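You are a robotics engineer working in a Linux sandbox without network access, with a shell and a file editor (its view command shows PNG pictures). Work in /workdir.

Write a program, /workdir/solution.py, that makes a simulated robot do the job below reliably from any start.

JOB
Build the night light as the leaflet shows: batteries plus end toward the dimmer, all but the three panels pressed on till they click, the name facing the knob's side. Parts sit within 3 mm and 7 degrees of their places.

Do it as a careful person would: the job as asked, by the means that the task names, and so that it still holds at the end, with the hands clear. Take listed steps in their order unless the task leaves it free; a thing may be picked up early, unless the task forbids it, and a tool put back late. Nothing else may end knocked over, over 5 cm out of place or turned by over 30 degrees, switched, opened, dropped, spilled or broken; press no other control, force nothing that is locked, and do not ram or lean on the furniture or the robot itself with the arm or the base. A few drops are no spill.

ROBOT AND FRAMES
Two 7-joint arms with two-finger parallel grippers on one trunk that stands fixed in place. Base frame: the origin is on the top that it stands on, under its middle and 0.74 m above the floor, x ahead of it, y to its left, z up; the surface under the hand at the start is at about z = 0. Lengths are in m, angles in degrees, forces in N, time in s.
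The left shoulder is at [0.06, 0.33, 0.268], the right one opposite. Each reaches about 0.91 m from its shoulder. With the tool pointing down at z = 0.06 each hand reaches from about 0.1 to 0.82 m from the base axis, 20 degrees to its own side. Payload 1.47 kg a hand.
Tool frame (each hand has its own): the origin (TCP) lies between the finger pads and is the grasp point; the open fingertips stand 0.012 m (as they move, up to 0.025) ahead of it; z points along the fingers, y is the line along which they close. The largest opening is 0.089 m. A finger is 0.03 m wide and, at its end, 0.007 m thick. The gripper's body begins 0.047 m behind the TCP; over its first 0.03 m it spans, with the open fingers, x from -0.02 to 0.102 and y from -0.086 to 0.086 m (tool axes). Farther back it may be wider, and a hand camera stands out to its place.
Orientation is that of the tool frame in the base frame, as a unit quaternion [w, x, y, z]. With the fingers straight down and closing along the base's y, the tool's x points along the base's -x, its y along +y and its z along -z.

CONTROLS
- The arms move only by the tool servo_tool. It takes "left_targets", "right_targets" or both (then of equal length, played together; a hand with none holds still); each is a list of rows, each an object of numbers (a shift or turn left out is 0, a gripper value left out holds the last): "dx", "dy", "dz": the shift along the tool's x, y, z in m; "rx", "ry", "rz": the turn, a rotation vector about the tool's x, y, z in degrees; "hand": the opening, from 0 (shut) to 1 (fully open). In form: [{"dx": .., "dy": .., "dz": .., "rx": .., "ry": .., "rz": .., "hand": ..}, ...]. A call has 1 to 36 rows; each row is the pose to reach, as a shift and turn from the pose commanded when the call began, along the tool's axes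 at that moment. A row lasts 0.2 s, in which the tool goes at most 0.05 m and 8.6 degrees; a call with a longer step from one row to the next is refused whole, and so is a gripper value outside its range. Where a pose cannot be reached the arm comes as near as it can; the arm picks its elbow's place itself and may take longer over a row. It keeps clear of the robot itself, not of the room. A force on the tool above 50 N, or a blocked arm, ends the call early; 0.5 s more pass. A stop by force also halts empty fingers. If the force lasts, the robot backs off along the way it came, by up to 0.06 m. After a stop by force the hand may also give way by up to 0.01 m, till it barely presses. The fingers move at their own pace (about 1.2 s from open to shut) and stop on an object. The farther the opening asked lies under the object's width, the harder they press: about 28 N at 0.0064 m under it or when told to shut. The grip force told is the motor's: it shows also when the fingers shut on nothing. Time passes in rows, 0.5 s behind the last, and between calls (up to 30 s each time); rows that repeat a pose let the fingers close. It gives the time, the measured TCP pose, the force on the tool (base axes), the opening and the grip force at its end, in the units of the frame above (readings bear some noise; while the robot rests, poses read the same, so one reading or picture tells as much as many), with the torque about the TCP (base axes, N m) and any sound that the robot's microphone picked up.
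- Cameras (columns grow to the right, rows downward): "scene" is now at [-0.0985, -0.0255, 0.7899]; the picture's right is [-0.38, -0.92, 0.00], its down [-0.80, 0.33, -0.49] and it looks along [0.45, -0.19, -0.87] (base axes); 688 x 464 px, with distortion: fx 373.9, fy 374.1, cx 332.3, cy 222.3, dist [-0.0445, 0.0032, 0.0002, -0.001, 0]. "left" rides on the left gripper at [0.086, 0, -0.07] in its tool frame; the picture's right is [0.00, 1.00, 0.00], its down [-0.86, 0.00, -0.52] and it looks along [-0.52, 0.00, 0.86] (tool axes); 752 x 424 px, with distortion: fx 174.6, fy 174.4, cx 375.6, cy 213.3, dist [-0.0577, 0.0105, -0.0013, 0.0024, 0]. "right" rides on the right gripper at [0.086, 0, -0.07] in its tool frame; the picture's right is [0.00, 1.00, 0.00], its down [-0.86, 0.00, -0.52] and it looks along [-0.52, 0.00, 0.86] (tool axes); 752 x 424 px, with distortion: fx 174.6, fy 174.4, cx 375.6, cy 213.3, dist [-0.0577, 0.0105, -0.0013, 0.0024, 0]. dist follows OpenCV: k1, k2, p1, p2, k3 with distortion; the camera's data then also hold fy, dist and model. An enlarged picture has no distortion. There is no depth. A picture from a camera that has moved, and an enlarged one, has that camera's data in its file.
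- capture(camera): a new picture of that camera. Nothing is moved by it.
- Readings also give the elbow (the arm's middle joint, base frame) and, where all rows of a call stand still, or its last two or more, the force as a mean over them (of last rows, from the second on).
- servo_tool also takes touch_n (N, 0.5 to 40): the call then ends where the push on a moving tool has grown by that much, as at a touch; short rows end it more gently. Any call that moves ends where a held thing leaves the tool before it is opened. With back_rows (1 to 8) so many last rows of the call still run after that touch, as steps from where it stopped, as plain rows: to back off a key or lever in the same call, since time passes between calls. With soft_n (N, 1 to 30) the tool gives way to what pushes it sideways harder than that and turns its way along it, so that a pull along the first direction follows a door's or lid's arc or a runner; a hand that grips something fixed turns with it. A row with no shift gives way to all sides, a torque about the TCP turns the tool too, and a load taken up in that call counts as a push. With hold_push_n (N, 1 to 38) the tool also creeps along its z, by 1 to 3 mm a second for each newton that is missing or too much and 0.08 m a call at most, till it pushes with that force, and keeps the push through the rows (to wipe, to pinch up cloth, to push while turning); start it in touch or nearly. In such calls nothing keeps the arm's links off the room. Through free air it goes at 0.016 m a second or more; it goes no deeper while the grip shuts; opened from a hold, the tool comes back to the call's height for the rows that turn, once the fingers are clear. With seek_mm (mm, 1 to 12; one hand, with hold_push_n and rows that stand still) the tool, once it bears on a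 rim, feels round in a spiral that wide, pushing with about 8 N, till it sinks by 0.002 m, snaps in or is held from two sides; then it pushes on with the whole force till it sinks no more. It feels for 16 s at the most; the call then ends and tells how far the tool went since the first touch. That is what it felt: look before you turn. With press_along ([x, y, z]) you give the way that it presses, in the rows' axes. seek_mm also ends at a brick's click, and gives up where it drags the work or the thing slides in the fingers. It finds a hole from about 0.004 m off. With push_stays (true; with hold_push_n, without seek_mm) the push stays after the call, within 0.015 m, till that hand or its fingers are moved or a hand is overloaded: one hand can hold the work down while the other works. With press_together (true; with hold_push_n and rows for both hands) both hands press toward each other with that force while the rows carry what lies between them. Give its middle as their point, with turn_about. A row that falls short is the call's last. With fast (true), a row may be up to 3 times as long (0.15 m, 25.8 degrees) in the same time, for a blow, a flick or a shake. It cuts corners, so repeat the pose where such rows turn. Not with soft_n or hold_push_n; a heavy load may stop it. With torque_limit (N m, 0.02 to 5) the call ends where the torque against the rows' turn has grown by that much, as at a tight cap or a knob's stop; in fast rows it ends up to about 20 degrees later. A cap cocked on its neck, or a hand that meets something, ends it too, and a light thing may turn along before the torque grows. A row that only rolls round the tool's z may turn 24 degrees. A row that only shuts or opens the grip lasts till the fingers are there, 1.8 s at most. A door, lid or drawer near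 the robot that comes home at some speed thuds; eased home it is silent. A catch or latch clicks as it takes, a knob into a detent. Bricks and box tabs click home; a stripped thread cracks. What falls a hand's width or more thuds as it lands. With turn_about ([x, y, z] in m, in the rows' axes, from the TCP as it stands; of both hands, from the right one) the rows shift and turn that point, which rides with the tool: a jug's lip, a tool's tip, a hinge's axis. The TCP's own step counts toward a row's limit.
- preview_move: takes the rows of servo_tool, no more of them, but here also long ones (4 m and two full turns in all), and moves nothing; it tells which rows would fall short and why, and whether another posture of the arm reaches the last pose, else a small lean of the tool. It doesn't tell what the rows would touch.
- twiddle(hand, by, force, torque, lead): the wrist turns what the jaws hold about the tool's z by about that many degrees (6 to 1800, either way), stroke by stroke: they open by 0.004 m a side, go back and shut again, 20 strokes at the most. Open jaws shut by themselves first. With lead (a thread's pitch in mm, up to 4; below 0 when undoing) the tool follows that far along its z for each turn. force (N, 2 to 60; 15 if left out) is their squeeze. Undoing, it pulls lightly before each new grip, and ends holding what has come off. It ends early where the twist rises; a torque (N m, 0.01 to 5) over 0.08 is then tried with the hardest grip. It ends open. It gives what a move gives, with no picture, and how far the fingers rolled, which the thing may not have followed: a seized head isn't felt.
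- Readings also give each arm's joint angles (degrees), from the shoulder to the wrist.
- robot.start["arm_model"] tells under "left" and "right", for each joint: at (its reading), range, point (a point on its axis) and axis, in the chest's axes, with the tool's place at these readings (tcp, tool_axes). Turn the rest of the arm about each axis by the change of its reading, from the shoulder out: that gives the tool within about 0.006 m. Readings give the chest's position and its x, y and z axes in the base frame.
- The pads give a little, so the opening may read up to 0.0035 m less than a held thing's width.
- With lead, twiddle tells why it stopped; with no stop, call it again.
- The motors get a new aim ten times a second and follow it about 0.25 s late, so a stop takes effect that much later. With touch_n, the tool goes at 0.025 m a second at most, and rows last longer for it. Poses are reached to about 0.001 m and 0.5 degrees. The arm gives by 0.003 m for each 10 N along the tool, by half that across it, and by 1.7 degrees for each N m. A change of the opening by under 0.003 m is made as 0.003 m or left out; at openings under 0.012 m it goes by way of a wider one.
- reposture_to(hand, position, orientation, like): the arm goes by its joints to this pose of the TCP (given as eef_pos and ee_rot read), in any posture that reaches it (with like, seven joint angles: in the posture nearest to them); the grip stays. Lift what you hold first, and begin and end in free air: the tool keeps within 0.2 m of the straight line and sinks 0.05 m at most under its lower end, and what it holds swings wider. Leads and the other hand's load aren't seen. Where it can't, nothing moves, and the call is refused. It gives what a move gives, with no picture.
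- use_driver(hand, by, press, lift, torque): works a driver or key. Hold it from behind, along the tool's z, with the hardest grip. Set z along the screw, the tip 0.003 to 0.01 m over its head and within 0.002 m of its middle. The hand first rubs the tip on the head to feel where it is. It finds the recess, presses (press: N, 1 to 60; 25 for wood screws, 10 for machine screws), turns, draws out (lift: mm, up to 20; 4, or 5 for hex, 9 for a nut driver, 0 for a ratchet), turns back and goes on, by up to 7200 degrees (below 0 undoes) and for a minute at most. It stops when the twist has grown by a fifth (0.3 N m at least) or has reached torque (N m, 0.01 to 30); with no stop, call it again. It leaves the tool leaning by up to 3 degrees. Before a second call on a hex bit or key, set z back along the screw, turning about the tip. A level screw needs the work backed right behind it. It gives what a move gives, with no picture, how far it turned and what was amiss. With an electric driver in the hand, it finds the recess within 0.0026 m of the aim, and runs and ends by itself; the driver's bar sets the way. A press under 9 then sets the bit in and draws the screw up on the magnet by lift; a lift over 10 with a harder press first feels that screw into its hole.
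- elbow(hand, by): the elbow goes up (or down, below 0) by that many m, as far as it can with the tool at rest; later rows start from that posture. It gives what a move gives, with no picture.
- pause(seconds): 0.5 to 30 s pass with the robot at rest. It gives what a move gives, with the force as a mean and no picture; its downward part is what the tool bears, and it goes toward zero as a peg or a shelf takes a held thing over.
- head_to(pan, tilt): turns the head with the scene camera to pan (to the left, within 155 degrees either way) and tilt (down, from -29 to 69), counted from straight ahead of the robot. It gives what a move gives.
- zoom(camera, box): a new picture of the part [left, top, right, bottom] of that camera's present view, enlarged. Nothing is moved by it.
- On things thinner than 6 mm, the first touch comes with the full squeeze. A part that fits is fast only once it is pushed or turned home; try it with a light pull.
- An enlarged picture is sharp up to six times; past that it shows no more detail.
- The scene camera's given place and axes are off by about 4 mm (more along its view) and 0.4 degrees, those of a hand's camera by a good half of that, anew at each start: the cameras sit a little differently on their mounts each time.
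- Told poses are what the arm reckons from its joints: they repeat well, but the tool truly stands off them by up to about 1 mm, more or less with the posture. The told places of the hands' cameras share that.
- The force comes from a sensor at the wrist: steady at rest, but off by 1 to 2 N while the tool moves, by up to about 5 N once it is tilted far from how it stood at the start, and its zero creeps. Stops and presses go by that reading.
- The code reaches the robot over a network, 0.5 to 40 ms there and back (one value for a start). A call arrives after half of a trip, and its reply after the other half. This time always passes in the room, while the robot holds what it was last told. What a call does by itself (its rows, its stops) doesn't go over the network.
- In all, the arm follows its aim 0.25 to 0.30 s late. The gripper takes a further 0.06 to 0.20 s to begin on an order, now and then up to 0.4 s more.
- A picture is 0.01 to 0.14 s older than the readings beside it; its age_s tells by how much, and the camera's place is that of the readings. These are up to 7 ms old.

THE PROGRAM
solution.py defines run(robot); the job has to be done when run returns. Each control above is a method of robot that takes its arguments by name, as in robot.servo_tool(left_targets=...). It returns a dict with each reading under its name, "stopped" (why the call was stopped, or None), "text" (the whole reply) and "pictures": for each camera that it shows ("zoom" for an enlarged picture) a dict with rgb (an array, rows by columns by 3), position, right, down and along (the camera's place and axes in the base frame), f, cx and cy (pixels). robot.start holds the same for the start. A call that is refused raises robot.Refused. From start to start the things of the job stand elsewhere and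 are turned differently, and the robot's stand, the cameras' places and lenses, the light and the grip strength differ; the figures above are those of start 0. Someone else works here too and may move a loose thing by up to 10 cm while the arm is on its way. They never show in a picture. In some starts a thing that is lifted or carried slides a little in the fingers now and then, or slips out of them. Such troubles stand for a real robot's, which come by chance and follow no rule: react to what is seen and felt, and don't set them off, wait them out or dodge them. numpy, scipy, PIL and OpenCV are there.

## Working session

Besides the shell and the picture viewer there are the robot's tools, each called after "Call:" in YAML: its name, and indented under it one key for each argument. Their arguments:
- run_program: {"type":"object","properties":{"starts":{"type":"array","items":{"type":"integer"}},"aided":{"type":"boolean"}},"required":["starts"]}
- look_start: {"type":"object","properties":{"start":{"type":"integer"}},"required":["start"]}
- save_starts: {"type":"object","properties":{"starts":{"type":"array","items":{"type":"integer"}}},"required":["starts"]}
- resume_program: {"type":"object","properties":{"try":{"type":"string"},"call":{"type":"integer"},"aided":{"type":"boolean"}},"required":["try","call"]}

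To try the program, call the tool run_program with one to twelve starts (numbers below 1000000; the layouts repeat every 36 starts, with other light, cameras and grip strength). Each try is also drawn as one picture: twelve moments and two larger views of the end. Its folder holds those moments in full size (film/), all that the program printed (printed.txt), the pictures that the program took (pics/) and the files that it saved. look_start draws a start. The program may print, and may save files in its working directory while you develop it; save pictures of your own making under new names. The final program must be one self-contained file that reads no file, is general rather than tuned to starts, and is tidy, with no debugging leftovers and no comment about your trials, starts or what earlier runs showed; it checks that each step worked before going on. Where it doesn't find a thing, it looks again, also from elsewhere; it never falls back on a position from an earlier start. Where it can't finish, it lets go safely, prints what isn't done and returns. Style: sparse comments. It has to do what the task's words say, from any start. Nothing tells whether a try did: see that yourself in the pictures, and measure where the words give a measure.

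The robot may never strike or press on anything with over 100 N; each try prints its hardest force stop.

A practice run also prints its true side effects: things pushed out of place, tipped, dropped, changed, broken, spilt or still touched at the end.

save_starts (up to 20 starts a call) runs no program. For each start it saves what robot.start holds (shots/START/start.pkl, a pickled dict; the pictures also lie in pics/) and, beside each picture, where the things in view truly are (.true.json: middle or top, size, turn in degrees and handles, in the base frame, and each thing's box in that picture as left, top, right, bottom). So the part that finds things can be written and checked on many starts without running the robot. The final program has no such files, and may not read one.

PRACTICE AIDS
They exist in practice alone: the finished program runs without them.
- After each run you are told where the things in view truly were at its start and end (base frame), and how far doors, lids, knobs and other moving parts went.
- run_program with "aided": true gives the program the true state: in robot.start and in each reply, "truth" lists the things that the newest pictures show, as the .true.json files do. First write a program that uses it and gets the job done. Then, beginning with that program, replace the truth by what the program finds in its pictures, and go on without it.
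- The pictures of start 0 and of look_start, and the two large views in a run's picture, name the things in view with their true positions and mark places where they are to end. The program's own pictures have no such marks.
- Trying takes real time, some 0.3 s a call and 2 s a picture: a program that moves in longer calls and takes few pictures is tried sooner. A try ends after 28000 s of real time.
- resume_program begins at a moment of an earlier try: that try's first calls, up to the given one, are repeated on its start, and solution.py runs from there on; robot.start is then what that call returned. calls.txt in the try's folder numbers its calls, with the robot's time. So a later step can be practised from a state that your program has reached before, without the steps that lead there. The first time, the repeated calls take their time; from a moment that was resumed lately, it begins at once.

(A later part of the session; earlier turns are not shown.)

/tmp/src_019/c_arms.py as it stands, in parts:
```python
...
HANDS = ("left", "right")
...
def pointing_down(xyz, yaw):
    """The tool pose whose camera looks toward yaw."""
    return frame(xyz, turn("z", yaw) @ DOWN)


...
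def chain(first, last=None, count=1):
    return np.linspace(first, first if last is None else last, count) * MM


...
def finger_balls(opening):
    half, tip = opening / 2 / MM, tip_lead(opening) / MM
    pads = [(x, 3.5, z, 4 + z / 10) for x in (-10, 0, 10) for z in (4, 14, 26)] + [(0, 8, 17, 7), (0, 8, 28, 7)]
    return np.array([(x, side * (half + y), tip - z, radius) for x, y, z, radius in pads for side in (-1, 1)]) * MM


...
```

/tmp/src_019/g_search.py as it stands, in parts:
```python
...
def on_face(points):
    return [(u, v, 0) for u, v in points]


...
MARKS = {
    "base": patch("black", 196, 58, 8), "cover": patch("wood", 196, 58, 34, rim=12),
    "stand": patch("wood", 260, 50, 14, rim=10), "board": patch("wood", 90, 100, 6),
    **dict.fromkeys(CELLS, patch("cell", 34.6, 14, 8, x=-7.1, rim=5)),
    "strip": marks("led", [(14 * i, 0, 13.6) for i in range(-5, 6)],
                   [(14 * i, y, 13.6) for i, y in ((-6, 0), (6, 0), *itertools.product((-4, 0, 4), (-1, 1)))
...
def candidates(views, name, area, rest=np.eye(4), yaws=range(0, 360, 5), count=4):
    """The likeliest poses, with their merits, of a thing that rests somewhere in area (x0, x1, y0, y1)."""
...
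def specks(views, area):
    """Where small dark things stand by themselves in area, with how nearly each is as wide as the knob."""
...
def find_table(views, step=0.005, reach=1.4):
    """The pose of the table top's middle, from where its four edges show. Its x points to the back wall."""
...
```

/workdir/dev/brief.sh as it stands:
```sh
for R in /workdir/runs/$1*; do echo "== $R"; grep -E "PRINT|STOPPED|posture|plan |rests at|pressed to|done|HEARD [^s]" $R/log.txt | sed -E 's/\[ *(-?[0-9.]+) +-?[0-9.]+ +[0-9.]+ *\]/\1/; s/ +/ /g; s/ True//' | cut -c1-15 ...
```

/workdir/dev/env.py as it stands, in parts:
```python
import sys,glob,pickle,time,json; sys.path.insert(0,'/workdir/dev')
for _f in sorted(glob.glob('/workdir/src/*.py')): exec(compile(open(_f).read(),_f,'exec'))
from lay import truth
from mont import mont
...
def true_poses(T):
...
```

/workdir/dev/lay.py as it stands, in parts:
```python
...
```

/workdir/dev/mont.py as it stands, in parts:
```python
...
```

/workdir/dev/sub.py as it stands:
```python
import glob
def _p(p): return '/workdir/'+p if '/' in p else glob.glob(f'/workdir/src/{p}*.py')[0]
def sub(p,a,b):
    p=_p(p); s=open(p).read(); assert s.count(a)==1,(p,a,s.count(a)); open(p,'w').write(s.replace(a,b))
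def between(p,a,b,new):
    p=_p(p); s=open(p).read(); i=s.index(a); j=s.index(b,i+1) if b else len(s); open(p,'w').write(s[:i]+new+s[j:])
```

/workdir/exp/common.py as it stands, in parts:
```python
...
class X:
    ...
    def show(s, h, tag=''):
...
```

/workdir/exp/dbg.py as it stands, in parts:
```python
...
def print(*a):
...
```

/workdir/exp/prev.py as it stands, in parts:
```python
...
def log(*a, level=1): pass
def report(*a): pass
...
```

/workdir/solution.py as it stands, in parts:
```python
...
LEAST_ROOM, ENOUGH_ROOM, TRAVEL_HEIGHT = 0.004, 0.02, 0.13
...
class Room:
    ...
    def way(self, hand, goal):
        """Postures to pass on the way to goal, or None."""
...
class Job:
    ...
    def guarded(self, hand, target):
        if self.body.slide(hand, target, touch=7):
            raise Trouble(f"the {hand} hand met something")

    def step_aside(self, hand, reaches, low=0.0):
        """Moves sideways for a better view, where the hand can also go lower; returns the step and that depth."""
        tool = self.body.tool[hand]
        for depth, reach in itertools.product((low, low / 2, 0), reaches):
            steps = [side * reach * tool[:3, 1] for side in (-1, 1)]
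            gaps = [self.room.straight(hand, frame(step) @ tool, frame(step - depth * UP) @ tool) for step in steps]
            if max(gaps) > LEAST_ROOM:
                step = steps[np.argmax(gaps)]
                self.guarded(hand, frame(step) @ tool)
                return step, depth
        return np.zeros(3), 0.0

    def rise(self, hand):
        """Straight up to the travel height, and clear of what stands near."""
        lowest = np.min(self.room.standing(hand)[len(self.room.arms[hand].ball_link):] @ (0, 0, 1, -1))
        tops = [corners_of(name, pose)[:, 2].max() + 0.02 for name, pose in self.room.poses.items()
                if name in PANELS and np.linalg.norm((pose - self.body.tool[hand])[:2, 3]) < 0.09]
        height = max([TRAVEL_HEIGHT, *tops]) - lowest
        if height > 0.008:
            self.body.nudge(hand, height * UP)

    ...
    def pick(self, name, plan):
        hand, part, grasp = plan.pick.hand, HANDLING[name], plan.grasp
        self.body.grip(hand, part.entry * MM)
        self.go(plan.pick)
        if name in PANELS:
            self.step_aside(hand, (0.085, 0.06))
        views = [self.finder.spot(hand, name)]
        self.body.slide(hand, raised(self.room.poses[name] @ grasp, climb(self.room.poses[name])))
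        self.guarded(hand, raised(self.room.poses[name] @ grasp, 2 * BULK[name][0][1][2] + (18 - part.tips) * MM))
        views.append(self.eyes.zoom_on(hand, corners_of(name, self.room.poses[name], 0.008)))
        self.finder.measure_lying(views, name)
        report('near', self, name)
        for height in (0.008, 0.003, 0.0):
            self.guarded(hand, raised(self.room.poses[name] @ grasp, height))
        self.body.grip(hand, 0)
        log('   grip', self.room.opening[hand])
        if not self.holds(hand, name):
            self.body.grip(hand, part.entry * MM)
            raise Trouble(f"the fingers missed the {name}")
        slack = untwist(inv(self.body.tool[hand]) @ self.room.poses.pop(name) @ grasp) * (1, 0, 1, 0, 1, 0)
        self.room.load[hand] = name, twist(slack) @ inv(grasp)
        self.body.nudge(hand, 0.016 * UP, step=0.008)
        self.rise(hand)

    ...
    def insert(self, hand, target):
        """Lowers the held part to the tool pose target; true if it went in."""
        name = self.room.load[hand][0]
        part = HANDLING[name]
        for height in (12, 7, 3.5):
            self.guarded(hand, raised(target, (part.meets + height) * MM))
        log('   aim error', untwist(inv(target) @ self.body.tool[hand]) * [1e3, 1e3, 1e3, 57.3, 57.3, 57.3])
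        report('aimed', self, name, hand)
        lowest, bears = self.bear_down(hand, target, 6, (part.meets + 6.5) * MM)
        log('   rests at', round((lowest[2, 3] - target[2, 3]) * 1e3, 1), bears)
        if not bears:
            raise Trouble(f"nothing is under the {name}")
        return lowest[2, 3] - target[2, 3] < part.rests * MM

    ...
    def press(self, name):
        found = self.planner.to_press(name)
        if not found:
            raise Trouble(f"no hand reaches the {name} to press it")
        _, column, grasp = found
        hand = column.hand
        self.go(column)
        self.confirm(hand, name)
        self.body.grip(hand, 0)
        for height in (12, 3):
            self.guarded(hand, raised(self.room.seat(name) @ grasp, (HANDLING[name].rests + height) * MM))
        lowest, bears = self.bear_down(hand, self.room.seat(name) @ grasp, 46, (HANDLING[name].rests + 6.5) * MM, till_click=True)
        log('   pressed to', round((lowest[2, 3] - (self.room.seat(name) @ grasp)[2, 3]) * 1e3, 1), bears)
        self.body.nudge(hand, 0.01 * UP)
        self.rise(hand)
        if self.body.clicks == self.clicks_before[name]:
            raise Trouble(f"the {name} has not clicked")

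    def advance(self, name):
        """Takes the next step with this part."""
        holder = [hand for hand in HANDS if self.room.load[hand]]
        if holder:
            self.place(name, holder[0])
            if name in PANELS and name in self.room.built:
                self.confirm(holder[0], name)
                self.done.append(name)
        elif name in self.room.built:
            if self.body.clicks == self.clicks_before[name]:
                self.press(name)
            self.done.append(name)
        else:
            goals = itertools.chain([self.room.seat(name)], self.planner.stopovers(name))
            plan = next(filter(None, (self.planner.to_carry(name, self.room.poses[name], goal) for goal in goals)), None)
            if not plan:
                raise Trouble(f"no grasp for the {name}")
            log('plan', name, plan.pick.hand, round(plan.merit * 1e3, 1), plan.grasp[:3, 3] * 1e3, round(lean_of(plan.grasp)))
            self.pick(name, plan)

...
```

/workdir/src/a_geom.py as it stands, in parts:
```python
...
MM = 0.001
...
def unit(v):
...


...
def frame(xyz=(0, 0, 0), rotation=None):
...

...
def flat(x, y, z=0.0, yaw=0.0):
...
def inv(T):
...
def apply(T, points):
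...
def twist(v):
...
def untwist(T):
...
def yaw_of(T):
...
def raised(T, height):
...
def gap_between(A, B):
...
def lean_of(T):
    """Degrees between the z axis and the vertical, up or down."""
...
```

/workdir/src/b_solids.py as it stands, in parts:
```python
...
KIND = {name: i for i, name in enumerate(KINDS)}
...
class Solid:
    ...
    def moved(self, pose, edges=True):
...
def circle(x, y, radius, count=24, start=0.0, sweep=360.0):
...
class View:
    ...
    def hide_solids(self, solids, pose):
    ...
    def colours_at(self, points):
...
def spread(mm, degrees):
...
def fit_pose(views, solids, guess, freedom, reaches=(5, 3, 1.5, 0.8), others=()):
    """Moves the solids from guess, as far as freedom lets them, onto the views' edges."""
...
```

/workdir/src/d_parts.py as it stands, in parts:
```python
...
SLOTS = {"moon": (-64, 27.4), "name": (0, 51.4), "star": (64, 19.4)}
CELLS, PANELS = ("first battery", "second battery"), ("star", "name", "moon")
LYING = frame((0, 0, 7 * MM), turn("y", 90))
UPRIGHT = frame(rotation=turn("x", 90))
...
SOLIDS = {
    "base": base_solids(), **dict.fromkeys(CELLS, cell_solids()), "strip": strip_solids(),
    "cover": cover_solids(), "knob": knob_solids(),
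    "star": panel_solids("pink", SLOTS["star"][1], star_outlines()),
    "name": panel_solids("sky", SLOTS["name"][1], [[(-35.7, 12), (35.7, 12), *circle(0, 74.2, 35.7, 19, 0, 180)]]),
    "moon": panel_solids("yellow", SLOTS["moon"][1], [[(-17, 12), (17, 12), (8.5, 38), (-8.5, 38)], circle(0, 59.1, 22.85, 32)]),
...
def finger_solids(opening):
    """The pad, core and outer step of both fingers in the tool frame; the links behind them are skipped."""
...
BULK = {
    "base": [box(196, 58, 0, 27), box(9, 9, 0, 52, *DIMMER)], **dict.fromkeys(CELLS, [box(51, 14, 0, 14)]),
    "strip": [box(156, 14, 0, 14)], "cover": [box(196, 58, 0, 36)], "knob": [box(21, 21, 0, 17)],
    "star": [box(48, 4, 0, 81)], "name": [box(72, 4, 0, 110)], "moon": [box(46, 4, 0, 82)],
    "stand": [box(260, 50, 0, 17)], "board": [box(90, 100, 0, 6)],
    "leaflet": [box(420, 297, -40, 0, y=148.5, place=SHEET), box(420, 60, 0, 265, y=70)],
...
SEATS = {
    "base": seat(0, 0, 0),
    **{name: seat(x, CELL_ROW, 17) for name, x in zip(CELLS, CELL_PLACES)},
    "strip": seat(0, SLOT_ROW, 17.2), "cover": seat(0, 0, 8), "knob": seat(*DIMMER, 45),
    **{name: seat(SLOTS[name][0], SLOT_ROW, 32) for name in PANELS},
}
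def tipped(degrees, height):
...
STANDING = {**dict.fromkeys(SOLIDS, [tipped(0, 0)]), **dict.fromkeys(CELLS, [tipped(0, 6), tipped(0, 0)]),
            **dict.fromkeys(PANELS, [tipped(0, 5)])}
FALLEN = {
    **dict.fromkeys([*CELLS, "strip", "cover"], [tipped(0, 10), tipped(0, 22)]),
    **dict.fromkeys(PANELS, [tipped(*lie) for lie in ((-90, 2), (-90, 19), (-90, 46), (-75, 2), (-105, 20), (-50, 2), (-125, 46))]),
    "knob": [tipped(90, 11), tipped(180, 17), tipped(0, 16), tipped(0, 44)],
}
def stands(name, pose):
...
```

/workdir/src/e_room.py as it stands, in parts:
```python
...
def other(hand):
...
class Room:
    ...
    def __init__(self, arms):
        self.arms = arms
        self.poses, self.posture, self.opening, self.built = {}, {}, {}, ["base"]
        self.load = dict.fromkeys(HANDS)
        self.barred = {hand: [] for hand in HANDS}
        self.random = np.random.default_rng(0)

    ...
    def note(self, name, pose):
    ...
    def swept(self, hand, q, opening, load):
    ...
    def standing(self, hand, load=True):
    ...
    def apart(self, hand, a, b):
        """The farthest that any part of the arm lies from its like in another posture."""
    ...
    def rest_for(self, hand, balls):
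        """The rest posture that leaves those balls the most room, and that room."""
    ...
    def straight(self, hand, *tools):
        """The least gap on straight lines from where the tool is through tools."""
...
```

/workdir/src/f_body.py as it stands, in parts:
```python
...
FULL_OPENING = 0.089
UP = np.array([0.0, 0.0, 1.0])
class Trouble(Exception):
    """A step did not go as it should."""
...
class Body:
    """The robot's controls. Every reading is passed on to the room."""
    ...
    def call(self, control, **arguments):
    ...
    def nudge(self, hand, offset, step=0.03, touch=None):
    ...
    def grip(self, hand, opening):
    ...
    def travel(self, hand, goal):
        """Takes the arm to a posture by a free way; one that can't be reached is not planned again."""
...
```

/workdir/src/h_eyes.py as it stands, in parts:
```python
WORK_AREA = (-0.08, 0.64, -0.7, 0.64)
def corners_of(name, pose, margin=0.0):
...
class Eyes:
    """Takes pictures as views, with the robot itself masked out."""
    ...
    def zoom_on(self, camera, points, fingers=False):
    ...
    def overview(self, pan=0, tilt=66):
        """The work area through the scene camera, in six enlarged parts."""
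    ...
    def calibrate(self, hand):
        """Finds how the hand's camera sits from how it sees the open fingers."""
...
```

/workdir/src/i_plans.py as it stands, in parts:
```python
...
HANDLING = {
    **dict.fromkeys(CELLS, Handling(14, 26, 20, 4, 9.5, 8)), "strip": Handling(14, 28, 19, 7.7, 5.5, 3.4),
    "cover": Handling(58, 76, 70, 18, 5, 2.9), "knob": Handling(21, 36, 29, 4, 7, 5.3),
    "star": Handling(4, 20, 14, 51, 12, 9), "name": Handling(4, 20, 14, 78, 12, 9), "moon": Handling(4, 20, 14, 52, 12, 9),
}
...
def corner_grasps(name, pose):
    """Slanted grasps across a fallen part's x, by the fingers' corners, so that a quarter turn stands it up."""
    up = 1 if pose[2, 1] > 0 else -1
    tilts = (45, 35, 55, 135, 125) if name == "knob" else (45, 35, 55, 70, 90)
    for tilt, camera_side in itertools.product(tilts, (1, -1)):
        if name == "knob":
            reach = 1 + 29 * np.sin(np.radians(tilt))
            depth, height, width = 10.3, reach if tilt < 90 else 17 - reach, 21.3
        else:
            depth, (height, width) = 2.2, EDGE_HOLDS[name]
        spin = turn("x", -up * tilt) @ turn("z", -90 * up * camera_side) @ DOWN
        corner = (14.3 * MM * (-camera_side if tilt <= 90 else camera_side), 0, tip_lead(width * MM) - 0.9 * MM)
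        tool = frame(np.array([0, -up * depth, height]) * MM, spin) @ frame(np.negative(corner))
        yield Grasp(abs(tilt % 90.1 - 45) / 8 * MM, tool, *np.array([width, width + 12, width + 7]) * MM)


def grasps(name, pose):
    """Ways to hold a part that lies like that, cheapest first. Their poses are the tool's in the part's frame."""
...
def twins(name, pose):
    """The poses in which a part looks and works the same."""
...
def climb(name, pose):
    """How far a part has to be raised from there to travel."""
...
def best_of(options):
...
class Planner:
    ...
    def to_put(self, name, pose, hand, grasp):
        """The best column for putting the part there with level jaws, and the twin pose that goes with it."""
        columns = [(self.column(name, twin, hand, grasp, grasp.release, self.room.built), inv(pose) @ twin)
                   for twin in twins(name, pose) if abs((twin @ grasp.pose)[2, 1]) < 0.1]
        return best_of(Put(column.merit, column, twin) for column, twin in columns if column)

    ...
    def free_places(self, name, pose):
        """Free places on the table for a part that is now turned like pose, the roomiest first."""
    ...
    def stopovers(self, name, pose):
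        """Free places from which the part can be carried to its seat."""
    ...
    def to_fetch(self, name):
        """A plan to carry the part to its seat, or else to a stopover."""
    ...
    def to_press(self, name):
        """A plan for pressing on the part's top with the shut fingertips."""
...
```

```bash
cd /workdir && cat > src/j_finder.py <<'E'


# ---------------------------------------------------------------- keeping track of the things

ALL_ROUND = range(0, 360, 5)
LOOSE = spread((8, 8, 8), (10, 10, 10))


def area_round(pose, reach):
    return pose[0, 3] - reach, pose[0, 3] + reach, pose[1, 3] - reach, pose[1, 3] + reach


def levelled(pose, z):
    return flat(*pose[:2, 3], z, yaw_of(pose))


def settled(name, pose):
    """The pose without a round part's spin, and put on the table, board or stand if it is nearly there."""
    if name in CELLS:
        along, middle = pose[:3, 0], apply(pose, LYING[:3, 3])
        across = unit(np.cross(UP, along))
        pose = frame(middle, np.c_[along, across, np.cross(along, across)]) @ frame(-LYING[:3, 3])
    elif name == "knob" and lean_of(pose) > 20:
        across = unit(np.cross(UP, pose[:3, 2]))
        pose = frame(pose[:3, 3], np.c_[across, np.cross(pose[:3, 2], across), pose[:3, 2]])
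    for rest in STANDING[name]:
        if pose[2, 2] > np.cos(np.radians(4)) and abs(pose[2, 3] - rest[2, 3]) < 2.5 * MM:
            return levelled(pose, rest[2, 3])
    return pose


def turned_round(name, pose):
    middle = np.mean([point for _, point, weight in MARKS[name] if weight > 0], 0)
    return pose @ flat(2 * middle[0], 0, 0, 180)


def colours_on(views, pose, points):
    return np.vstack([view.colours_at(apply(pose, np.array(points) * MM)) for view in views])


def shows_print(views, pose):
    """Whether the side of the name panel that these views see bears the name."""
    blue = colours_on(views, pose @ UPRIGHT, on_face(itertools.product(range(-26, 27), range(24, 56))))[:, 2]
    return len(blue) < 300 or np.percentile(blue, 8) < 0.72 * np.percentile(blue, 75)


def plus_sign(views, pose):
    """How red the reddest spots are where a battery in this pose has its plus signs."""
    points = [(x, y, 7 + z) for x in np.arange(12, 23.1, 0.5) for y, z in circle(0, 0, 7, 25, 10, 160)]
    red, green, blue = colours_on(views, pose, points).T
    redness = np.minimum(red - green, red - 2 * green + blue) / (red + green + blue + 30)
    return np.percentile(redness, 93) if len(redness) > 100 else 0.05


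def guesses(views, name, area, rests, yaws):
    """Rough poses of a thing that lies in area in one of those ways."""
    if name == "knob":
        spots = sorted(specks(views, area), key=lambda option: -option[0])[:20 if len(rests) == 1 else 4]
        return [spot @ flat(0, 0, 0, yaw) @ rest @ frame((0, 0, -4 * MM * lies))
                for _, spot in spots for rest in rests for lies in [lean_of(rest) > 20]
                for yaw in range(0, 360, 30 if lies else 360)]
    found = [option for rest in rests for option in candidates(views, name, area, rest, yaws)]
    return [pose for merit, pose in sorted(found, key=lambda option: -option[0])[:4 * len(rests[:3])] if merit > 0.25]


class Finder:
    """Notes in the room where things are. Those in missing have to be looked for; those in upset may lie any way."""
    GOOD = 0.68

    def __init__(self, eyes):
        self.eyes, self.body, self.room = eyes, eyes.body, eyes.room
        self.missing, self.upset, self.mistakes = set(), set(), []

    def lose(self, name):
        self.missing.add(name)
        if name not in self.room.built:
            self.upset.add(name)

    def riders(self, name):
        return self.room.riders(name) if name == self.room.anchor else []

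    def around(self, pose, without):
        """The solids and poses of the other things nearby, held or not."""
        poses = dict(self.room.poses)
        poses.update({load[0]: self.body.tool[hand] @ load[1] for hand, load in self.room.load.items() if load})
        return [(SOLIDS[name], at) for name, at in poses.items()
                if name not in without and np.linalg.norm(at[:3, 3] - pose[:3, 3]) < 0.3]

    def fit(self, views, name, guess, freedom, reaches):
        solids = SOLIDS[name] + [solid.moved(inv(SEATS[name]) @ SEATS[rider], edges=rider == "strip" and rider in self.room.done)
                                 for rider in self.riders(name) for solid in SOLIDS[rider]]
        return fit_pose(views, solids, guess, freedom, reaches, self.around(guess, [name, *self.riders(name)]))

    def recognise(self, views, name, starts):
        """The pose near one of starts in which the thing best fits these views, or None."""
        rough, options = views[0].rough, []
        twin = [pose for rest, pose in self.room.poses.items() if rest != name and SOLIDS[rest] is SOLIDS[name]]
        taken = twin + [pose for thing, pose in self.mistakes if thing == name and rough]
        # The length of a long thing tells how far off it is, which the scene camera needs.
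        level = spread((6, 6, 4 if rough and BULK[name][0][1][0] > 0.04 else 0.05), (0.1, 0.1, 8))
        for start in starts:
            firm = name in self.room.built or stands(name, start)
            fit = self.fit(views, name, start, level if firm else LOOSE, (8, 5, 3, 1.5, 1))
            pose = levelled(fit.pose, start[2, 3]) if firm else settled(name, fit.pose)
            if name in CELLS and plus_sign(views, pose) < plus_sign(views, turned_round(name, pose)):
                continue
            sunk = corners_of(name, pose)[:, 2].min() < (-0.015 if rough else -0.006)
            if (fit.score > self.GOOD - 0.15 * (rough and name in self.upset) and fit.count >= 12 and not sunk
                    and all(gap_between(pose, place)[0] > 0.013 for place in taken)):
                options.append((fit.score * fit.count ** 0.1 + 0.05 * firm, pose, fit))
        log('   recognise', name, len(starts), sorted({f'{o[2].score:.2f}/{o[2].count}/z{o[1][2, 3] * 1e3:.0f}/t{np.degrees(np.arccos(min(1, o[1][2, 2]))):.0f}' for o in options})[::-1][:5], level=2)
        return self.facing(views, name, best_of(options)[1]) if options else None

    def facing(self, views, name, pose):
        """A panel's pose with its front toward -y; only the name tells its sides apart."""
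        if name not in PANELS:
            return pose
        sight = unit(apply(inv(pose), views[0].eye) - 0.04 * UP)[1]
        agreement = self.room.poses[name][:3, 1] @ pose[:3, 1] if name in self.room.poses else 0.0
        if abs(agreement) > 0.8 and (name != "name" or abs(sight) < 0.45):
            right = agreement > 0
        else:
            right = (sight < 0) == (name != "name" or shows_print(views, pose))
        return pose if right else pose @ flat(0, 0, 0, 180)

    def find(self, views, name, area, yaws=ALL_ROUND, also=()):
        rests = STANDING[name]
        if name in self.room.built and name in self.room.poses:
            rests, yaws = [frame(SEATS[name][2, 3] * UP)], yaw_of(self.room.poses[name]) + np.arange(-40, 41, 4)
        elif name in self.upset:
            rests, yaws, also = rests + FALLEN[name], ALL_ROUND, [*also, self.room.seat(name)]
        starts = guesses(views, name, area, rests, yaws)
        if name in CELLS or name == "base" and name not in self.room.poses or name == "cover" and name not in self.room.built:
            starts += [turned_round(name, start) for start in starts]
        return self.recognise(views, name, [*starts, *also])

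    def take_stock(self, views):
        """Notes those of the missing things that these views show."""
        def hide(thing):
            for view in views:
                view.hide_solids(SOLIDS[thing], self.room.poses[thing])

        hide("leaflet")
        for name in [name for name in THINGS if name in self.missing]:
            pose = None
            if name == "knob" and name not in self.upset:
                for known in self.room.poses:
                    hide(known)
            if name in PANELS and name not in self.upset and "stand" in self.room.poses:
                stand = self.room.poses["stand"]
                pose = self.find(views, name, area_round(stand, 0.14), [yaw_of(stand)])
            pose = self.find(views, name, WORK_AREA) if pose is None else pose
            if pose is not None:
                self.room.note(name, pose)
                self.missing.remove(name)
                report('stock', self, name)

    def spot(self, hand, name):
        """Finds the thing under the hand, and returns the view. If it has moved far, notes where to and raises."""
        last = self.room.poses[name]
        for reach, yaws in ((0.025, yaw_of(last) + np.arange(-8, 9, 4)), (0.13, ALL_ROUND)):
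            view = self.eyes.zoom_on(hand, corners_of(name, last, np.array([reach, reach, reach if name in self.upset else 0.005])))
            pose = self.find([view], name, area_round(last, reach + 0.03 * (name in self.upset)), yaws, [last])
            if pose is not None:
                if name == "strip" or name == "knob" and lean_of(pose) < 20:
                    pose = min(twins(name, pose), key=lambda twin: gap_between(twin, last)[1])
                self.room.note(name, pose)
                report('spot', self, name)
                shift, spin = gap_between(last, pose)
                if shift > 0.025 or spin > 10 + 10 * (name == "knob"):
                    raise Trouble(f"the {name} lies differently")
                return view
        self.mistakes.append((name, last))
        self.lose(name)
        raise Trouble(f"the {name} is not where it was")

    def measure(self, views, name, freedom, reaches=(4, 2.5, 1.5, 0.8)):
        fit = self.fit(views, name, self.room.poses[name], freedom, reaches)
        log('   measure', name, round(fit.score, 2), fit.count, untwist(inv(self.room.poses[name]) @ fit.pose) * [1e3, 1e3, 1e3, 57.3, 57.3, 57.3])
        if fit.score < self.GOOD or fit.count < 12:
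            raise Trouble(f"the {name} is not seen well from near")
        return fit.pose

    def measure_anchor(self, view, mm, degrees):
        anchor = self.room.anchor
        pose = self.measure([view], anchor, spread((mm, mm, 0.2), (0.15, 0.15, degrees)))
        self.room.note(anchor, levelled(pose, SEATS[anchor][2, 3]))

    def measure_lying(self, views, name):
        """Notes where a loose thing lies from two views, which also tell if it lies at another height."""
        upright = stands(name, self.room.poses[name])
        if name != "knob" or not upright or name in self.upset:
            freedom = spread((4, 4, 4), (0.3, 0.3, 3)) if upright and name not in self.upset else LOOSE / 2
            self.room.note(name, settled(name, self.measure(views, name, freedom, (6, 4, 2, 1))))
        if stands(name, self.room.poses[name]):
            pose = self.measure(views, name, spread((3, 3, 0.1), (0.3, 0.3, 0.01 if name == "knob" else 3)), (3, 2, 1))
            self.room.note(name, levelled(pose, self.room.poses[name][2, 3]))

    def measure_load(self, hand, view=None):
        """Finds how the part lies between the fingers, and whether it has slid."""
        (name, load), tool = self.room.load[hand], self.body.tool[hand]
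        view = view or self.eyes.zoom_on(hand, corners_of(name, tool @ load, 0.01))
        solids = [solid.moved(load, solid.kind != KIND["hole"]) for solid in SOLIDS[name]]
        others = self.around(tool, [name])
        # Too little shows of a panel or the knob to better what is known from taking it.
        along = 0.05 if name in (*PANELS, "knob") else 1.5
        fit = fit_pose([view], solids, tool, spread((along, 0.25, 0.15), (0.4, along, 0.4)), (3, 1.5, 0.8), others)
        slid = max((fit_pose([view], solids, raised(tool, -drop * MM), spread((0.7, 0.25, 1), (0.4, 3, 0.4)), (5, 3, 1.5, 0.8), others)
                    for drop in (0, 4, 7, 10)), key=lambda option: option.score)
        log('   load', name, *[f'{f.score:.2f}/{f.count} {untwist(inv(tool) @ f.pose) * [1e3, 1e3, 1e3, 57.3, 57.3, 57.3]}' for f in (fit, slid)])
        if slid.score > fit.score + 0.12 and slid.count > fit.count:
            fit = slid
        if fit.score > 0.5 and fit.count >= 8:
            self.room.load[hand] = name, inv(tool) @ fit.pose @ load
        report('load', self, name, hand)

    def confirm(self, hand, name):
        """Sees that the part is in its seat."""
        self.spot(hand, self.room.anchor)
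        if name != self.room.anchor:
            seat = self.room.seat(name)
            view = self.eyes.zoom_on(hand, corners_of(name, seat, 0.008))
            guess = raised(seat, 0.0 if name in PANELS else 0.6 * HANDLING[name].rests * MM)
            fit = self.fit([view], name, guess, spread((2, 2, 1.5), (2, 2, 2)), (4, 2.5, 1.5, 0.8))
            log('   confirm', name, round(fit.score, 2), fit.count, untwist(inv(seat) @ fit.pose) * [1e3, 1e3, 1e3, 57.3, 57.3, 57.3])
            if fit.score < 0.5:
                self.room.built.remove(name)
                self.lose(name)
                raise Trouble(f"the {name} is not in its seat")
E
cat > src/k_job.py <<'E'


# ---------------------------------------------------------------- the job

GIVE = 0.5 * MM
# Where a hand may look from: x, y toward its own side, and the way that its camera faces.
VANTAGES = ((0.3, 0.56, 180), (0.3, 0.08, 180), (0.3, 0.4, 0), (0.28, 0.05, 0), (0.36, 0.3, 180))
# In mm along the base: where a part is aimed after so many misses.
NUDGES = ((0, 0), (0, 0), (0, 0.7), (0, -0.7), (0, 0), (0.9, 0), (-0.9, 0))


class Job:
    def __init__(self, robot):
        self.body = Body(robot)
        self.room, self.eyes = self.body.room, Eyes(self.body)
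        self.finder, self.planner = Finder(self.eyes), Planner(self.room)
        self.misses = dict.fromkeys(ORDER, 0)
        self.hand = self.grasp = self.origin = None
        self.clicks = self.tries = 0

    # ---- getting about

    def park(self, hand, *also):
        balls = np.vstack([self.room.standing(other(hand)), *also])
        self.body.travel(hand, self.room.rest_for(hand, balls)[0])

    def go(self, column):
        """Takes a hand to the top of its column, with the other arm out of the way."""
        hand, partner = column.hand, other(column.hand)
        rest, gap = self.room.rest_for(partner, np.vstack([column.balls, self.room.standing(hand)]))
        if gap < LEAST_ROOM or self.room.way(partner, rest) is None:
            rest = self.room.rest_for(partner, column.balls)[0]
            self.park(hand, self.room.swept(partner, rest, self.room.opening[partner], self.room.load[partner]))
        self.body.travel(partner, rest)
        self.body.travel(hand, column.posture)

    def guarded(self, hand, target):
        if self.body.slide(hand, target, touch=7):
            raise Trouble(f"the {hand} hand met something")

    def step_aside(self, hand, reaches, low=0.0):
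        """Moves sideways for a better view, where the hand can also go lower; returns the step and that depth."""
        tool = self.body.tool[hand]
        for depth, reach in itertools.product((low, low / 2, 0) if low else (0,), reaches):
            steps = [side * reach * unit(tool[:3, 1] * (1, 1, 0)) for side in (-1, 1)]
            gaps = [self.room.straight(hand, frame(step) @ tool, frame(step - depth * UP) @ tool) for step in steps]
            if max(gaps) > LEAST_ROOM:
                step = steps[np.argmax(gaps)]
                self.guarded(hand, frame(step) @ tool)
                return step, depth
        return np.zeros(3), 0.0

    def rise(self, hand):
        """Straight up to the travel height, and clear of what stands near."""
        lowest = np.min(self.room.standing(hand)[len(self.room.arms[hand].ball_link):] @ (0, 0, 1, -1))
        tops = [corners_of(name, pose)[:, 2].max() + 0.02 for name, pose in self.room.poses.items()
                if name in PANELS and np.linalg.norm((pose - self.body.tool[hand])[:2, 3]) < 0.09]
        height = max([TRAVEL_HEIGHT, *tops]) - lowest
        if height > 0.008:
            self.body.nudge(hand, height * UP)

    def bear_down(self, hand, aim, force, depth, till_click=False):
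        """Lowers the tool in steps, by depth at most, till it pushes with force, and eases off again.
        Returns how far over aim it got, or None if it met nothing."""
        start, zero, clicks = self.body.tool[hand][2, 3], self.body.force[hand], self.body.clicks
        # The arm gives askew, so a straight push has to be aimed a little toward its shoulder.
        inward = unit((self.room.arms[hand].shoulder - self.body.tool[hand][:3, 3]) * (1, 1, 0))
        strain, felt = np.zeros(3), np.zeros(3)
        for _ in range(28):
            if felt[2] < 2:
                step, strain = -2.2 * MM * UP, np.zeros(3)
            else:
                step = min(force + 1.5 - felt[2], 7) * GIVE * (0.4 * inward - UP)
            if np.linalg.norm(felt) < 1.3:
                step[:2] += 0.7 * (aim - self.body.tool[hand])[:2, 3]
            elif np.linalg.norm(felt[:2]) > 1.2:
                step[:2] += GIVE / 2 * felt[:2]
            self.body.nudge(hand, step)
            strain, felt = strain + step, self.body.force[hand] - zero
            log('     down', np.round((self.body.tool[hand] - aim)[:3, 3] @ levelled(aim, 0)[:3, :3] * 1e3, 1), np.round(felt @ levelled(aim, 0)[:3, :3], 1), self.body.clicks, level=1.5)
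            if felt[2] >= force or start - self.body.tool[hand][2, 3] > depth or till_click and self.body.clicks > clicks:
                break
        height = self.body.tool[hand][2, 3] - aim[2, 3]
        log('   rests at', round(height * 1e3, 1), round(felt[2], 1))
        if felt[2] > 2:
            self.body.nudge(hand, -strain * min(1, felt[2] * GIVE / -strain[2]), step=0.006)
        return height if felt[2] > 2 else None

    # ---- finding

    def survey(self):
        views = [self.eyes.view(camera, picture) for camera, picture in self.eyes.lens.items()]
        self.room.poses["table"] = find_table(views)
        self.room.poses["leaflet"] = candidates(views, "leaflet", (0.25, 0.85, -0.6, 0.6), yaws=range(-150, -25, 2))[0][1]
        self.finder.missing.update(THINGS)

    def search(self, needed):
        """Looks for what is missing with the scene camera, then with the hands' cameras."""
        free = [hand for hand in HANDS if not self.room.load[hand]]
        for hand in HANDS:
            self.park(hand)
        for hand in free:
            self.body.grip(hand, FULL_OPENING)
            if hand not in self.eyes.calibrated:
                self.eyes.calibrate(hand)
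        self.finder.take_stock(self.eyes.overview())
        for (x, y, yaw), hand in itertools.product(VANTAGES, reversed(free)):
            if not self.finder.missing & {"base", *ORDER}:
                break
            tool = pointing_down((x, y * np.sign(self.room.arms[hand].shoulder[1]), 0.27), yaw)
            column = self.room.column(hand, tool, 0, FULL_OPENING)
            if column:
                self.go(column)
                ground = apply(tool, list(itertools.product((-0.25, 0.12), (-0.25, 0.25), [0.27])))
                self.finder.take_stock([self.eyes.zoom_on(hand, ground)])
        for name in self.finder.missing & {*ORDER}:
            self.finder.lose(name)
        if self.finder.missing & needed:
            raise Trouble(f"the {min(self.finder.missing & needed)} is not found")

    # ---- handling

    def holds(self):
        return max(self.grasp.width - 4 * MM, 1.5 * MM) < self.room.opening[self.hand] < self.grasp.width + 2.5 * MM

    def held(self):
        """The grasp as it is now."""
        return self.grasp._replace(pose=inv(self.room.load[self.hand][1]))

    def pick(self, name):
        plan = self.planner.to_fetch(name)
        if not plan:
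            raise Trouble(f"no hand can take the {name}")
        hand, grasp, poses = plan.column.hand, plan.grasp, self.room.poses
        log('plan', name, hand, round(plan.merit * 1e3, 1), grasp.pose[:3, 3] * 1e3, round(lean_of(grasp.pose)))
        self.hand, self.grasp = hand, grasp
        self.go(plan.column)
        if hand not in self.eyes.calibrated:
            self.body.grip(hand, FULL_OPENING)
            self.eyes.calibrate(hand)
        self.body.grip(hand, grasp.entry)
        if name in (*PANELS, "knob") or not stands(name, poses[name]):
            self.step_aside(hand, (0.085, 0.06))
        views = [self.finder.spot(hand, name)]
        pose = self.room.poses[name]
        self.guarded(hand, raised(pose @ grasp.pose, climb(name, pose)))
        tips = np.min(apply(pose @ grasp.pose, finger_balls(grasp.entry)[:, :3])[:, 2]) - 0.004
        self.guarded(hand, raised(pose @ grasp.pose, corners_of(name, pose)[:, 2].max() + 0.018 - tips))
        views.append(self.eyes.zoom_on(hand, corners_of(name, pose, 0.008)))
        self.finder.measure_lying(views, name)
        report('near', self, name)
        pose = self.room.poses[name]
        for height in (0.008, 0.003, 0.0):
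            self.guarded(hand, raised(pose @ grasp.pose, height))
        self.body.grip(hand, 0)
        log('   grip', self.room.opening[hand])
        if not self.holds():
            self.body.grip(hand, grasp.entry)
            raise Trouble(f"the fingers missed the {name}")
        slack = untwist(inv(self.body.tool[hand]) @ pose @ grasp.pose) * (1, 0, 1, 0, 1, 0)
        self.room.load[hand] = name, twist(slack) @ inv(grasp.pose)
        self.origin, self.tries = self.room.poses.pop(name), 0
        self.body.nudge(hand, 0.016 * UP, step=0.008)
        self.rise(hand)

    def let_go(self, pose):
        hand = self.hand
        self.room.poses[self.room.load[hand][0]], self.room.load[hand] = pose, None
        self.body.grip(hand, self.grasp.release)
        self.body.shift(hand, frame((0, 0, -0.012)), step=0.006)

    def set_down(self, places):
        """Sets the part on the first of places that it can be brought to."""
        name, hand = self.room.load[self.hand][0], self.hand
        for place in places:
            put = self.planner.to_put(name, place, hand, self.held())
            if put:
                target = place @ put.twin @ self.held().pose
                self.go(put.column)
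                self.guarded(hand, raised(target, 0.014))
                self.bear_down(hand, target, 3, 0.018)
                self.let_go(settled(name, place @ put.twin))
                return self.rise(hand)
        raise Trouble(f"the {name} can be set down nowhere")

    def look_close(self, name):
        hand, anchor, seat = self.hand, self.room.anchor, self.room.seat(name)
        points = np.vstack([corners_of(anchor, self.room.poses[anchor], 0.004),
                            corners_of(name, self.body.tool[hand] @ self.room.load[hand][1], 0.004)])
        reach = 0.1 if name in ("cover", "strip") else 0.055
        view = self.eyes.zoom_on(hand, apply(seat, np.clip(apply(inv(seat), points), (-reach, -1, -1), (reach, 1, 1))))
        self.finder.measure_load(hand, view)
        self.finder.measure_anchor(view, 1.5, 0.3)
        report('close', self, anchor)

    def gauge(self, name, target):
        """Feels how far the part has slid down in the fingers by setting it on the cover beside its seat."""
        hand, seat = self.hand, self.room.seat(name)
        beside = (-0.03, 0, -0.001) if name == "knob" else (0, 0.008, 0.012)
        aim = frame(seat[:3, :3] @ beside) @ target
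        self.guarded(hand, raised(aim, self.body.tool[hand][2, 3] - aim[2, 3]))
        slide = self.bear_down(hand, aim, 3, self.body.tool[hand][2, 3] - aim[2, 3] + 0.005)
        if slide and abs(slide) > 2 * MM:
            tool = self.body.tool[hand]
            self.room.load[hand] = name, inv(tool) @ raised(tool @ self.room.load[hand][1], -slide)

    def place(self, name):
        """One try at bringing the held part into its seat."""
        hand, part = self.hand, HANDLING[name]
        self.finder.measure_load(hand)
        put = self.planner.to_put(name, self.room.seat(name), hand, self.held())
        if not put or self.tries >= 2 and name not in PANELS:
            return self.set_down(self.planner.stopovers(name, self.origin))

        def target(height=0.0):
            return raised(self.room.seat(name) @ put.twin @ self.held().pose, height)

        self.go(put.column)
        step, near = np.zeros(3), (part.meets + 20) * MM
        if name == "cover":
            step, depth = self.step_aside(hand, (0.105, 0.085), TRAVEL_HEIGHT - 0.064)
            near = climb(name, self.room.seat(name)) - depth
        self.finder.measure_anchor(self.finder.spot(hand, self.room.anchor), 2, 1)
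        self.guarded(hand, frame(step) @ target(near))
        self.look_close(name)
        if not self.holds():
            raise Trouble(f"the {name} has left the fingers")
        aim = frame(self.room.seat(name)[:3, :2] @ NUDGES[self.misses[name] % len(NUDGES)] * MM) @ target()
        for height in [near] * step.any().item() + [(part.meets + 14) * MM, (part.meets + 8) * MM]:
            self.guarded(hand, raised(aim, height))
        log('   aim error', untwist(inv(aim) @ self.body.tool[hand]) * [1e3, 1e3, 1e3, 57.3, 57.3, 57.3])
        self.clicks = self.body.clicks
        height = self.bear_down(hand, aim, 6, (part.meets + 12) * MM)
        if height is not None and height < part.rests * MM or self.body.clicks > self.clicks:
            self.let_go(self.room.seat(name))
            self.room.built.append(name)
            self.tries = 0
            return self.rise(hand)
        self.tries, self.misses[name] = self.tries + 1, self.misses[name] + 1
        self.body.nudge(hand, 0.018 * UP, step=0.009)
        if self.tries == 1 and name in (*PANELS, "knob"):
            self.gauge(name, aim)
        raise Trouble(f"the {name} has not gone in")

    def press(self, name):
        """Presses the part home with the shut fingertips."""
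        plan, rests = self.planner.to_press(name), HANDLING[name].rests * MM
        if not plan:
            raise Trouble(f"no hand reaches the {name} to press it")
        hand = plan.column.hand
        self.go(plan.column)
        self.finder.confirm(hand, name)
        self.body.grip(hand, 0)
        aim = self.room.seat(name) @ plan.grasp.pose
        for height in (0.012, 0.003):
            self.guarded(hand, raised(aim, rests + height))
        height = self.bear_down(hand, aim, 46, rests + 0.0065, till_click=True)
        self.body.nudge(hand, 0.01 * UP)
        self.rise(hand)
        self.tries += 1
        if self.body.clicks == self.clicks:
            if self.tries < 2:
                raise Trouble(f"the {name} has not clicked")
            if height is None or height > 2 * MM:
                self.room.built.remove(name)
                self.finder.lose(name)
                raise Trouble(f"the {name} sits askew")
            print(f"The {name} is pressed fully down, but no click was heard.")

    def advance(self, name):
        """Takes the next step with this part."""
        needed = {self.room.anchor, name}
        if self.finder.missing & needed:
            self.search(needed)
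        elif any(self.room.load.values()):
            self.place(name)
        elif name not in self.room.built:
            self.pick(name)
        else:
            if name in PANELS:
                self.finder.confirm(self.hand, name)
            elif self.body.clicks == self.clicks:
                self.press(name)
            self.room.done.append(name)

    def recover(self):
        """Notes whether the load is gone, and takes the hands up."""
        self.body.call("pause", seconds=1.5)
        if any(self.room.load.values()) and not self.holds():
            self.finder.lose(self.room.load[self.hand][0])
            self.room.load[self.hand] = None
        for hand in HANDS:
            with contextlib.suppress(Trouble):
                self.rise(hand)

    def give_up(self):
        """Sets down what is held: on a free place, else where it came from, else where the hand is."""
        for _ in range(3):
            if not any(self.room.load.values()):
                return
            name, load = self.room.load[self.hand]
            try:
                self.set_down(itertools.chain(self.planner.free_places(name, self.origin), [self.origin]))
            except Trouble:
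                self.recover()
        if any(self.room.load.values()):
            self.body.nudge(self.hand, -self.body.tool[self.hand][2, 3] * UP, step=0.005, touch=4)
            self.let_go(self.body.tool[self.hand] @ load)
            self.rise(self.hand)

    def fit_in(self, name):
        for _ in range(24):
            try:
                self.advance(name)
            except Trouble as trouble:
                print(f"Trying again: {trouble}.")
                self.recover()
            if name in self.room.done:
                return True
        self.give_up()
        return False

    def build(self):
        self.survey()
        for name in ORDER:
            if not self.fit_in(name) and name not in PANELS:
                return


def run(robot):
    job = Job(robot)
    try:
        job.build()
    finally:
        with contextlib.suppress(Trouble):
            job.give_up()
        for hand in HANDS * 2:
            with contextlib.suppress(Trouble):
                job.park(hand)
        undone = [name for name in ORDER if name not in job.room.done]
        print(f"Not done: {', '.join(undone)}." if undone else "The night light is built.")
E
cd dev && python3 - <<'E'
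from sub import *
sub('d','''CELLS, PANELS = ("first battery", "second battery"), ("star", "name", "moon")
''','''CELLS, PANELS = ("first battery", "second battery"), ("star", "moon", "name")
ORDER = (*CELLS, "strip", "cover", "knob", *PANELS)
THINGS = ("base", "stand", "board", "cover", "strip", *PANELS, *CELLS, "knob")
''')
sub('e','self.poses, self.posture, self.opening, self.built = {}, {}, {}, ["base"]','self.poses, self.posture, self.opening = {}, {}, {}\n        self.built, self.done = ["base"], []')
sub('i','''        columns = [(self.column(name, twin, hand, grasp, grasp.release, self.room.built), inv(pose) @ twin)''','''        under = [thing for thing in self.room.built if thing != "knob"]
        columns = [(self.column(name, twin, hand, grasp, grasp.release, under), inv(pose) @ twin)''')
sub('i','''    for tilt, camera_side in itertools.product(tilts, (1, -1)):''','''    yaws = range(0, 360, 45) if name == "knob" and pose[2, 2] < -0.9 else (0,)
    for tilt, camera_side, yaw in itertools.product(tilts, (1, -1), yaws):''')
sub('i','''        tool = frame(np.array([0, -up * depth, height]) * MM, spin) @ frame(np.negative(corner))''','''        tool = flat(0, 0, 0, yaw) @ frame(np.array([0, -up * depth, height]) * MM, spin) @ frame(np.negative(corner))''')
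E
python3 - <<'E'
from env import *
# geometry check of corner grasps: lowest finger point, the pad's overlap with the part
for name,rests in (('moon',[tipped(-90,2),tipped(90,2)]),('star',[tipped(-90,2)]),('knob',[tipped(90,10.7),tipped(180,17)])):
    for rest in rests:
        for g in grasps(name,rest)[:10]:
            T=rest@g.pose
            if T[2,2]>-.5: continue
            pad=finger_solids(g.width)[0].corners; core=finger_solids(g.width)[1].corners
            w=apply(T,np.vstack([pad,core])); loc=apply(g.pose,pad); tip=loc[np.argsort(-pad[:,2])[:4]]
            print(name,round(rest[2,1]),f'cost {g.cost*1e3:.1f} lean now {lean_of(T):.0f} up {np.degrees(np.arccos(-g.pose[2,2])):.0f} cam z {apply(T,(.086,0,-.07))[2]*1e3:.0f}/{apply(g.pose,(.086,0,-.07))[2]*1e3:.0f} lowest {w[:,2].min()*1e3:.1f} tips',np.unique(np.round(tip[:,1:]*1e3),axis=0).tolist())
E
```

```text
moon -1 cost 0.0 lean now 45 up 45 cam z 136/53 lowest -0.3 tips [[-17.0, 40.0], [2.0, 59.0]]
moon -1 cost 0.0 lean now 45 up 45 cam z 14/175 lowest -0.5 tips [[-18.0, 39.0], [1.0, 58.0]]
moon -1 cost 1.2 lean now 55 up 35 cam z 135/77 lowest -0.4 tips [[-20.0, 43.0], [2.0, 59.0]]
moon -1 cost 1.2 lean now 55 up 35 cam z -6/176 lowest -0.8 tips [[-21.0, 42.0], [1.0, 58.0]]
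moon -1 cost 1.2 lean now 35 up 55 cam z 133/30 lowest -0.3 tips [[-14.0, 36.0], [2.0, 59.0]]
moon -1 cost 1.2 lean now 35 up 55 cam z 34/171 lowest -0.2 tips [[-14.0, 35.0], [2.0, 58.0]]
moon -1 cost 3.1 lean now 20 up 70 cam z 121/-4 lowest -0.3 tips [[-7.0, 33.0], [2.0, 59.0]]
moon -1 cost 3.1 lean now 20 up 70 cam z 62/158 lowest 0.2 tips [[-8.0, 32.0], [2.0, 58.0]]
moon -1 cost 5.6 lean now 0 up 90 cam z 92/-41 lowest -0.2 tips [[2.0, 31.0], [2.0, 59.0]]
moon -1 cost 5.6 lean now 0 up 90 cam z 92/131 lowest -0.2 tips [[2.0, 30.0], [2.0, 58.0]]
moon 1 cost 0.0 lean now 45 up 45 cam z 136/53 lowest -0.3 tips [[-2.0, 59.0], [17.0, 40.0]]
moon 1 cost 0.0 lean now 45 up 45 cam z 14/175 lowest -0.5 tips [[-1.0, 58.0], [18.0, 39.0]]
moon 1 cost 1.2 lean now 55 up 35 cam z 135/77 lowest -0.4 tips [[-2.0, 59.0], [20.0, 43.0]]
moon 1 cost 1.2 lean now 55 up 35 cam z -6/176 lowest -0.8 tips [[-1.0, 58.0], [21.0, 42.0]]
moon 1 cost 1.2 lean now 35 up 55 cam z 133/30 lowest -0.3 tips [[-2.0, 59.0], [14.0, 36.0]]
moon 1 cost 1.2 lean now 35 up 55 cam z 34/171 lowest -0.2 tips [[-2.0, 58.0], [14.0, 35.0]]
moon 1 cost 3.1 lean now 20 up 70 cam z 121/-4 lowest -0.3 tips [[-2.0, 59.0], [7.0, 33.0]]
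moon 1 cost 3.1 lean now 20 up 70 cam z 62/158 lowest 0.2 tips [[-2.0, 58.0], [8.0, 32.0]]
moon 1 cost 5.6 lean now 0 up 90 cam z 92/-41 lowest -0.2 tips [[-2.0, 31.0], [-2.0, 59.0]]
moon 1 cost 5.6 lean now 0 up 90 cam z 92/131 lowest -0.2 tips [[-2.0, 30.0], [-2.0, 58.0]]
star -1 cost 0.0 lean now 45 up 45 cam z 137/40 lowest -0.3 tips [[-17.0, 25.0], [2.0, 44.0]]
star -1 cost 0.0 lean now 45 up 45 cam z 16/161 lowest -0.5 tips [[-18.0, 24.0], [1.0, 43.0]]
star -1 cost 1.2 lean now 55 up 35 cam z 136/63 lowest -0.4 tips [[-20.0, 28.0], [2.0, 44.0]]
star -1 cost 1.2 lean now 55 up 35 cam z -5/162 lowest -0.8 tips [[-21.0, 27.0], [1.0, 43.0]]
star -1 cost 1.2 lean now 35 up 55 cam z 134/16 lowest -0.3 tips [[-14.0, 21.0], [2.0, 44.0]]
star -1 cost 1.2 lean now 35 up 55 cam z 36/157 lowest -0.2 tips [[-14.0, 20.0], [2.0, 43.0]]
star -1 cost 3.1 lean now 20 up 70 cam z 122/-18 lowest -0.3 tips [[-7.0, 18.0], [2.0, 44.0]]
star -1 cost 3.1 lean now 20 up 70 cam z 64/144 lowest 0.2 tips [[-8.0, 17.0], [2.0, 43.0]]
star -1 cost 5.6 lean now 0 up 90 cam z 94/-56 lowest -0.2 tips [[2.0, 16.0], [2.0, 44.0]]
star -1 cost 5.6 lean now 0 up 90 cam z 94/116 lowest -0.2 tips [[2.0, 15.0], [2.0, 43.0]]
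knob 1 cost 0.0 lean now 45 up 45 cam z 138/17 lowest 0.3 tips [[-10.0, 22.0], [9.0, 2.0]]
knob 1 cost 0.0 lean now 45 up 45 cam z 16/139 lowest 0.1 tips [[-10.0, 21.0], [10.0, 1.0]]
knob 1 cost 0.0 lean now 45 up 135 cam z 16/-122 lowest 0.1 tips [[-10.0, -4.0], [10.0, 16.0]]
knob 1 cost 0.0 lean now 45 up 135 cam z 138/-0 lowest 0.3 tips [[-10.0, -5.0], [9.0, 15.0]]
knob 1 cost 1.2 lean now 55 up 35 cam z 137/37 lowest 0.2 tips [[-10.0, 18.0], [12.0, 2.0]]
knob 1 cost 1.2 lean now 55 up 35 cam z -4/136 lowest -0.2 tips [[-9.0, 17.0], [13.0, 1.0]]
knob 1 cost 1.2 lean now 35 up 55 cam z 135/-3 lowest 0.3 tips [[-10.0, 25.0], [6.0, 2.0]]
knob 1 cost 1.2 lean now 35 up 55 cam z 36/138 lowest 0.4 tips [[-10.0, 24.0], [6.0, 1.0]]
knob 1 cost 1.3 lean now 35 up 125 cam z 36/-121 lowest 0.4 tips [[-10.0, -7.0], [6.0, 16.0]]
knob 1 cost 1.3 lean now 35 up 125 cam z 135/20 lowest 0.3 tips [[-10.0, -8.0], [6.0, 15.0]]
```

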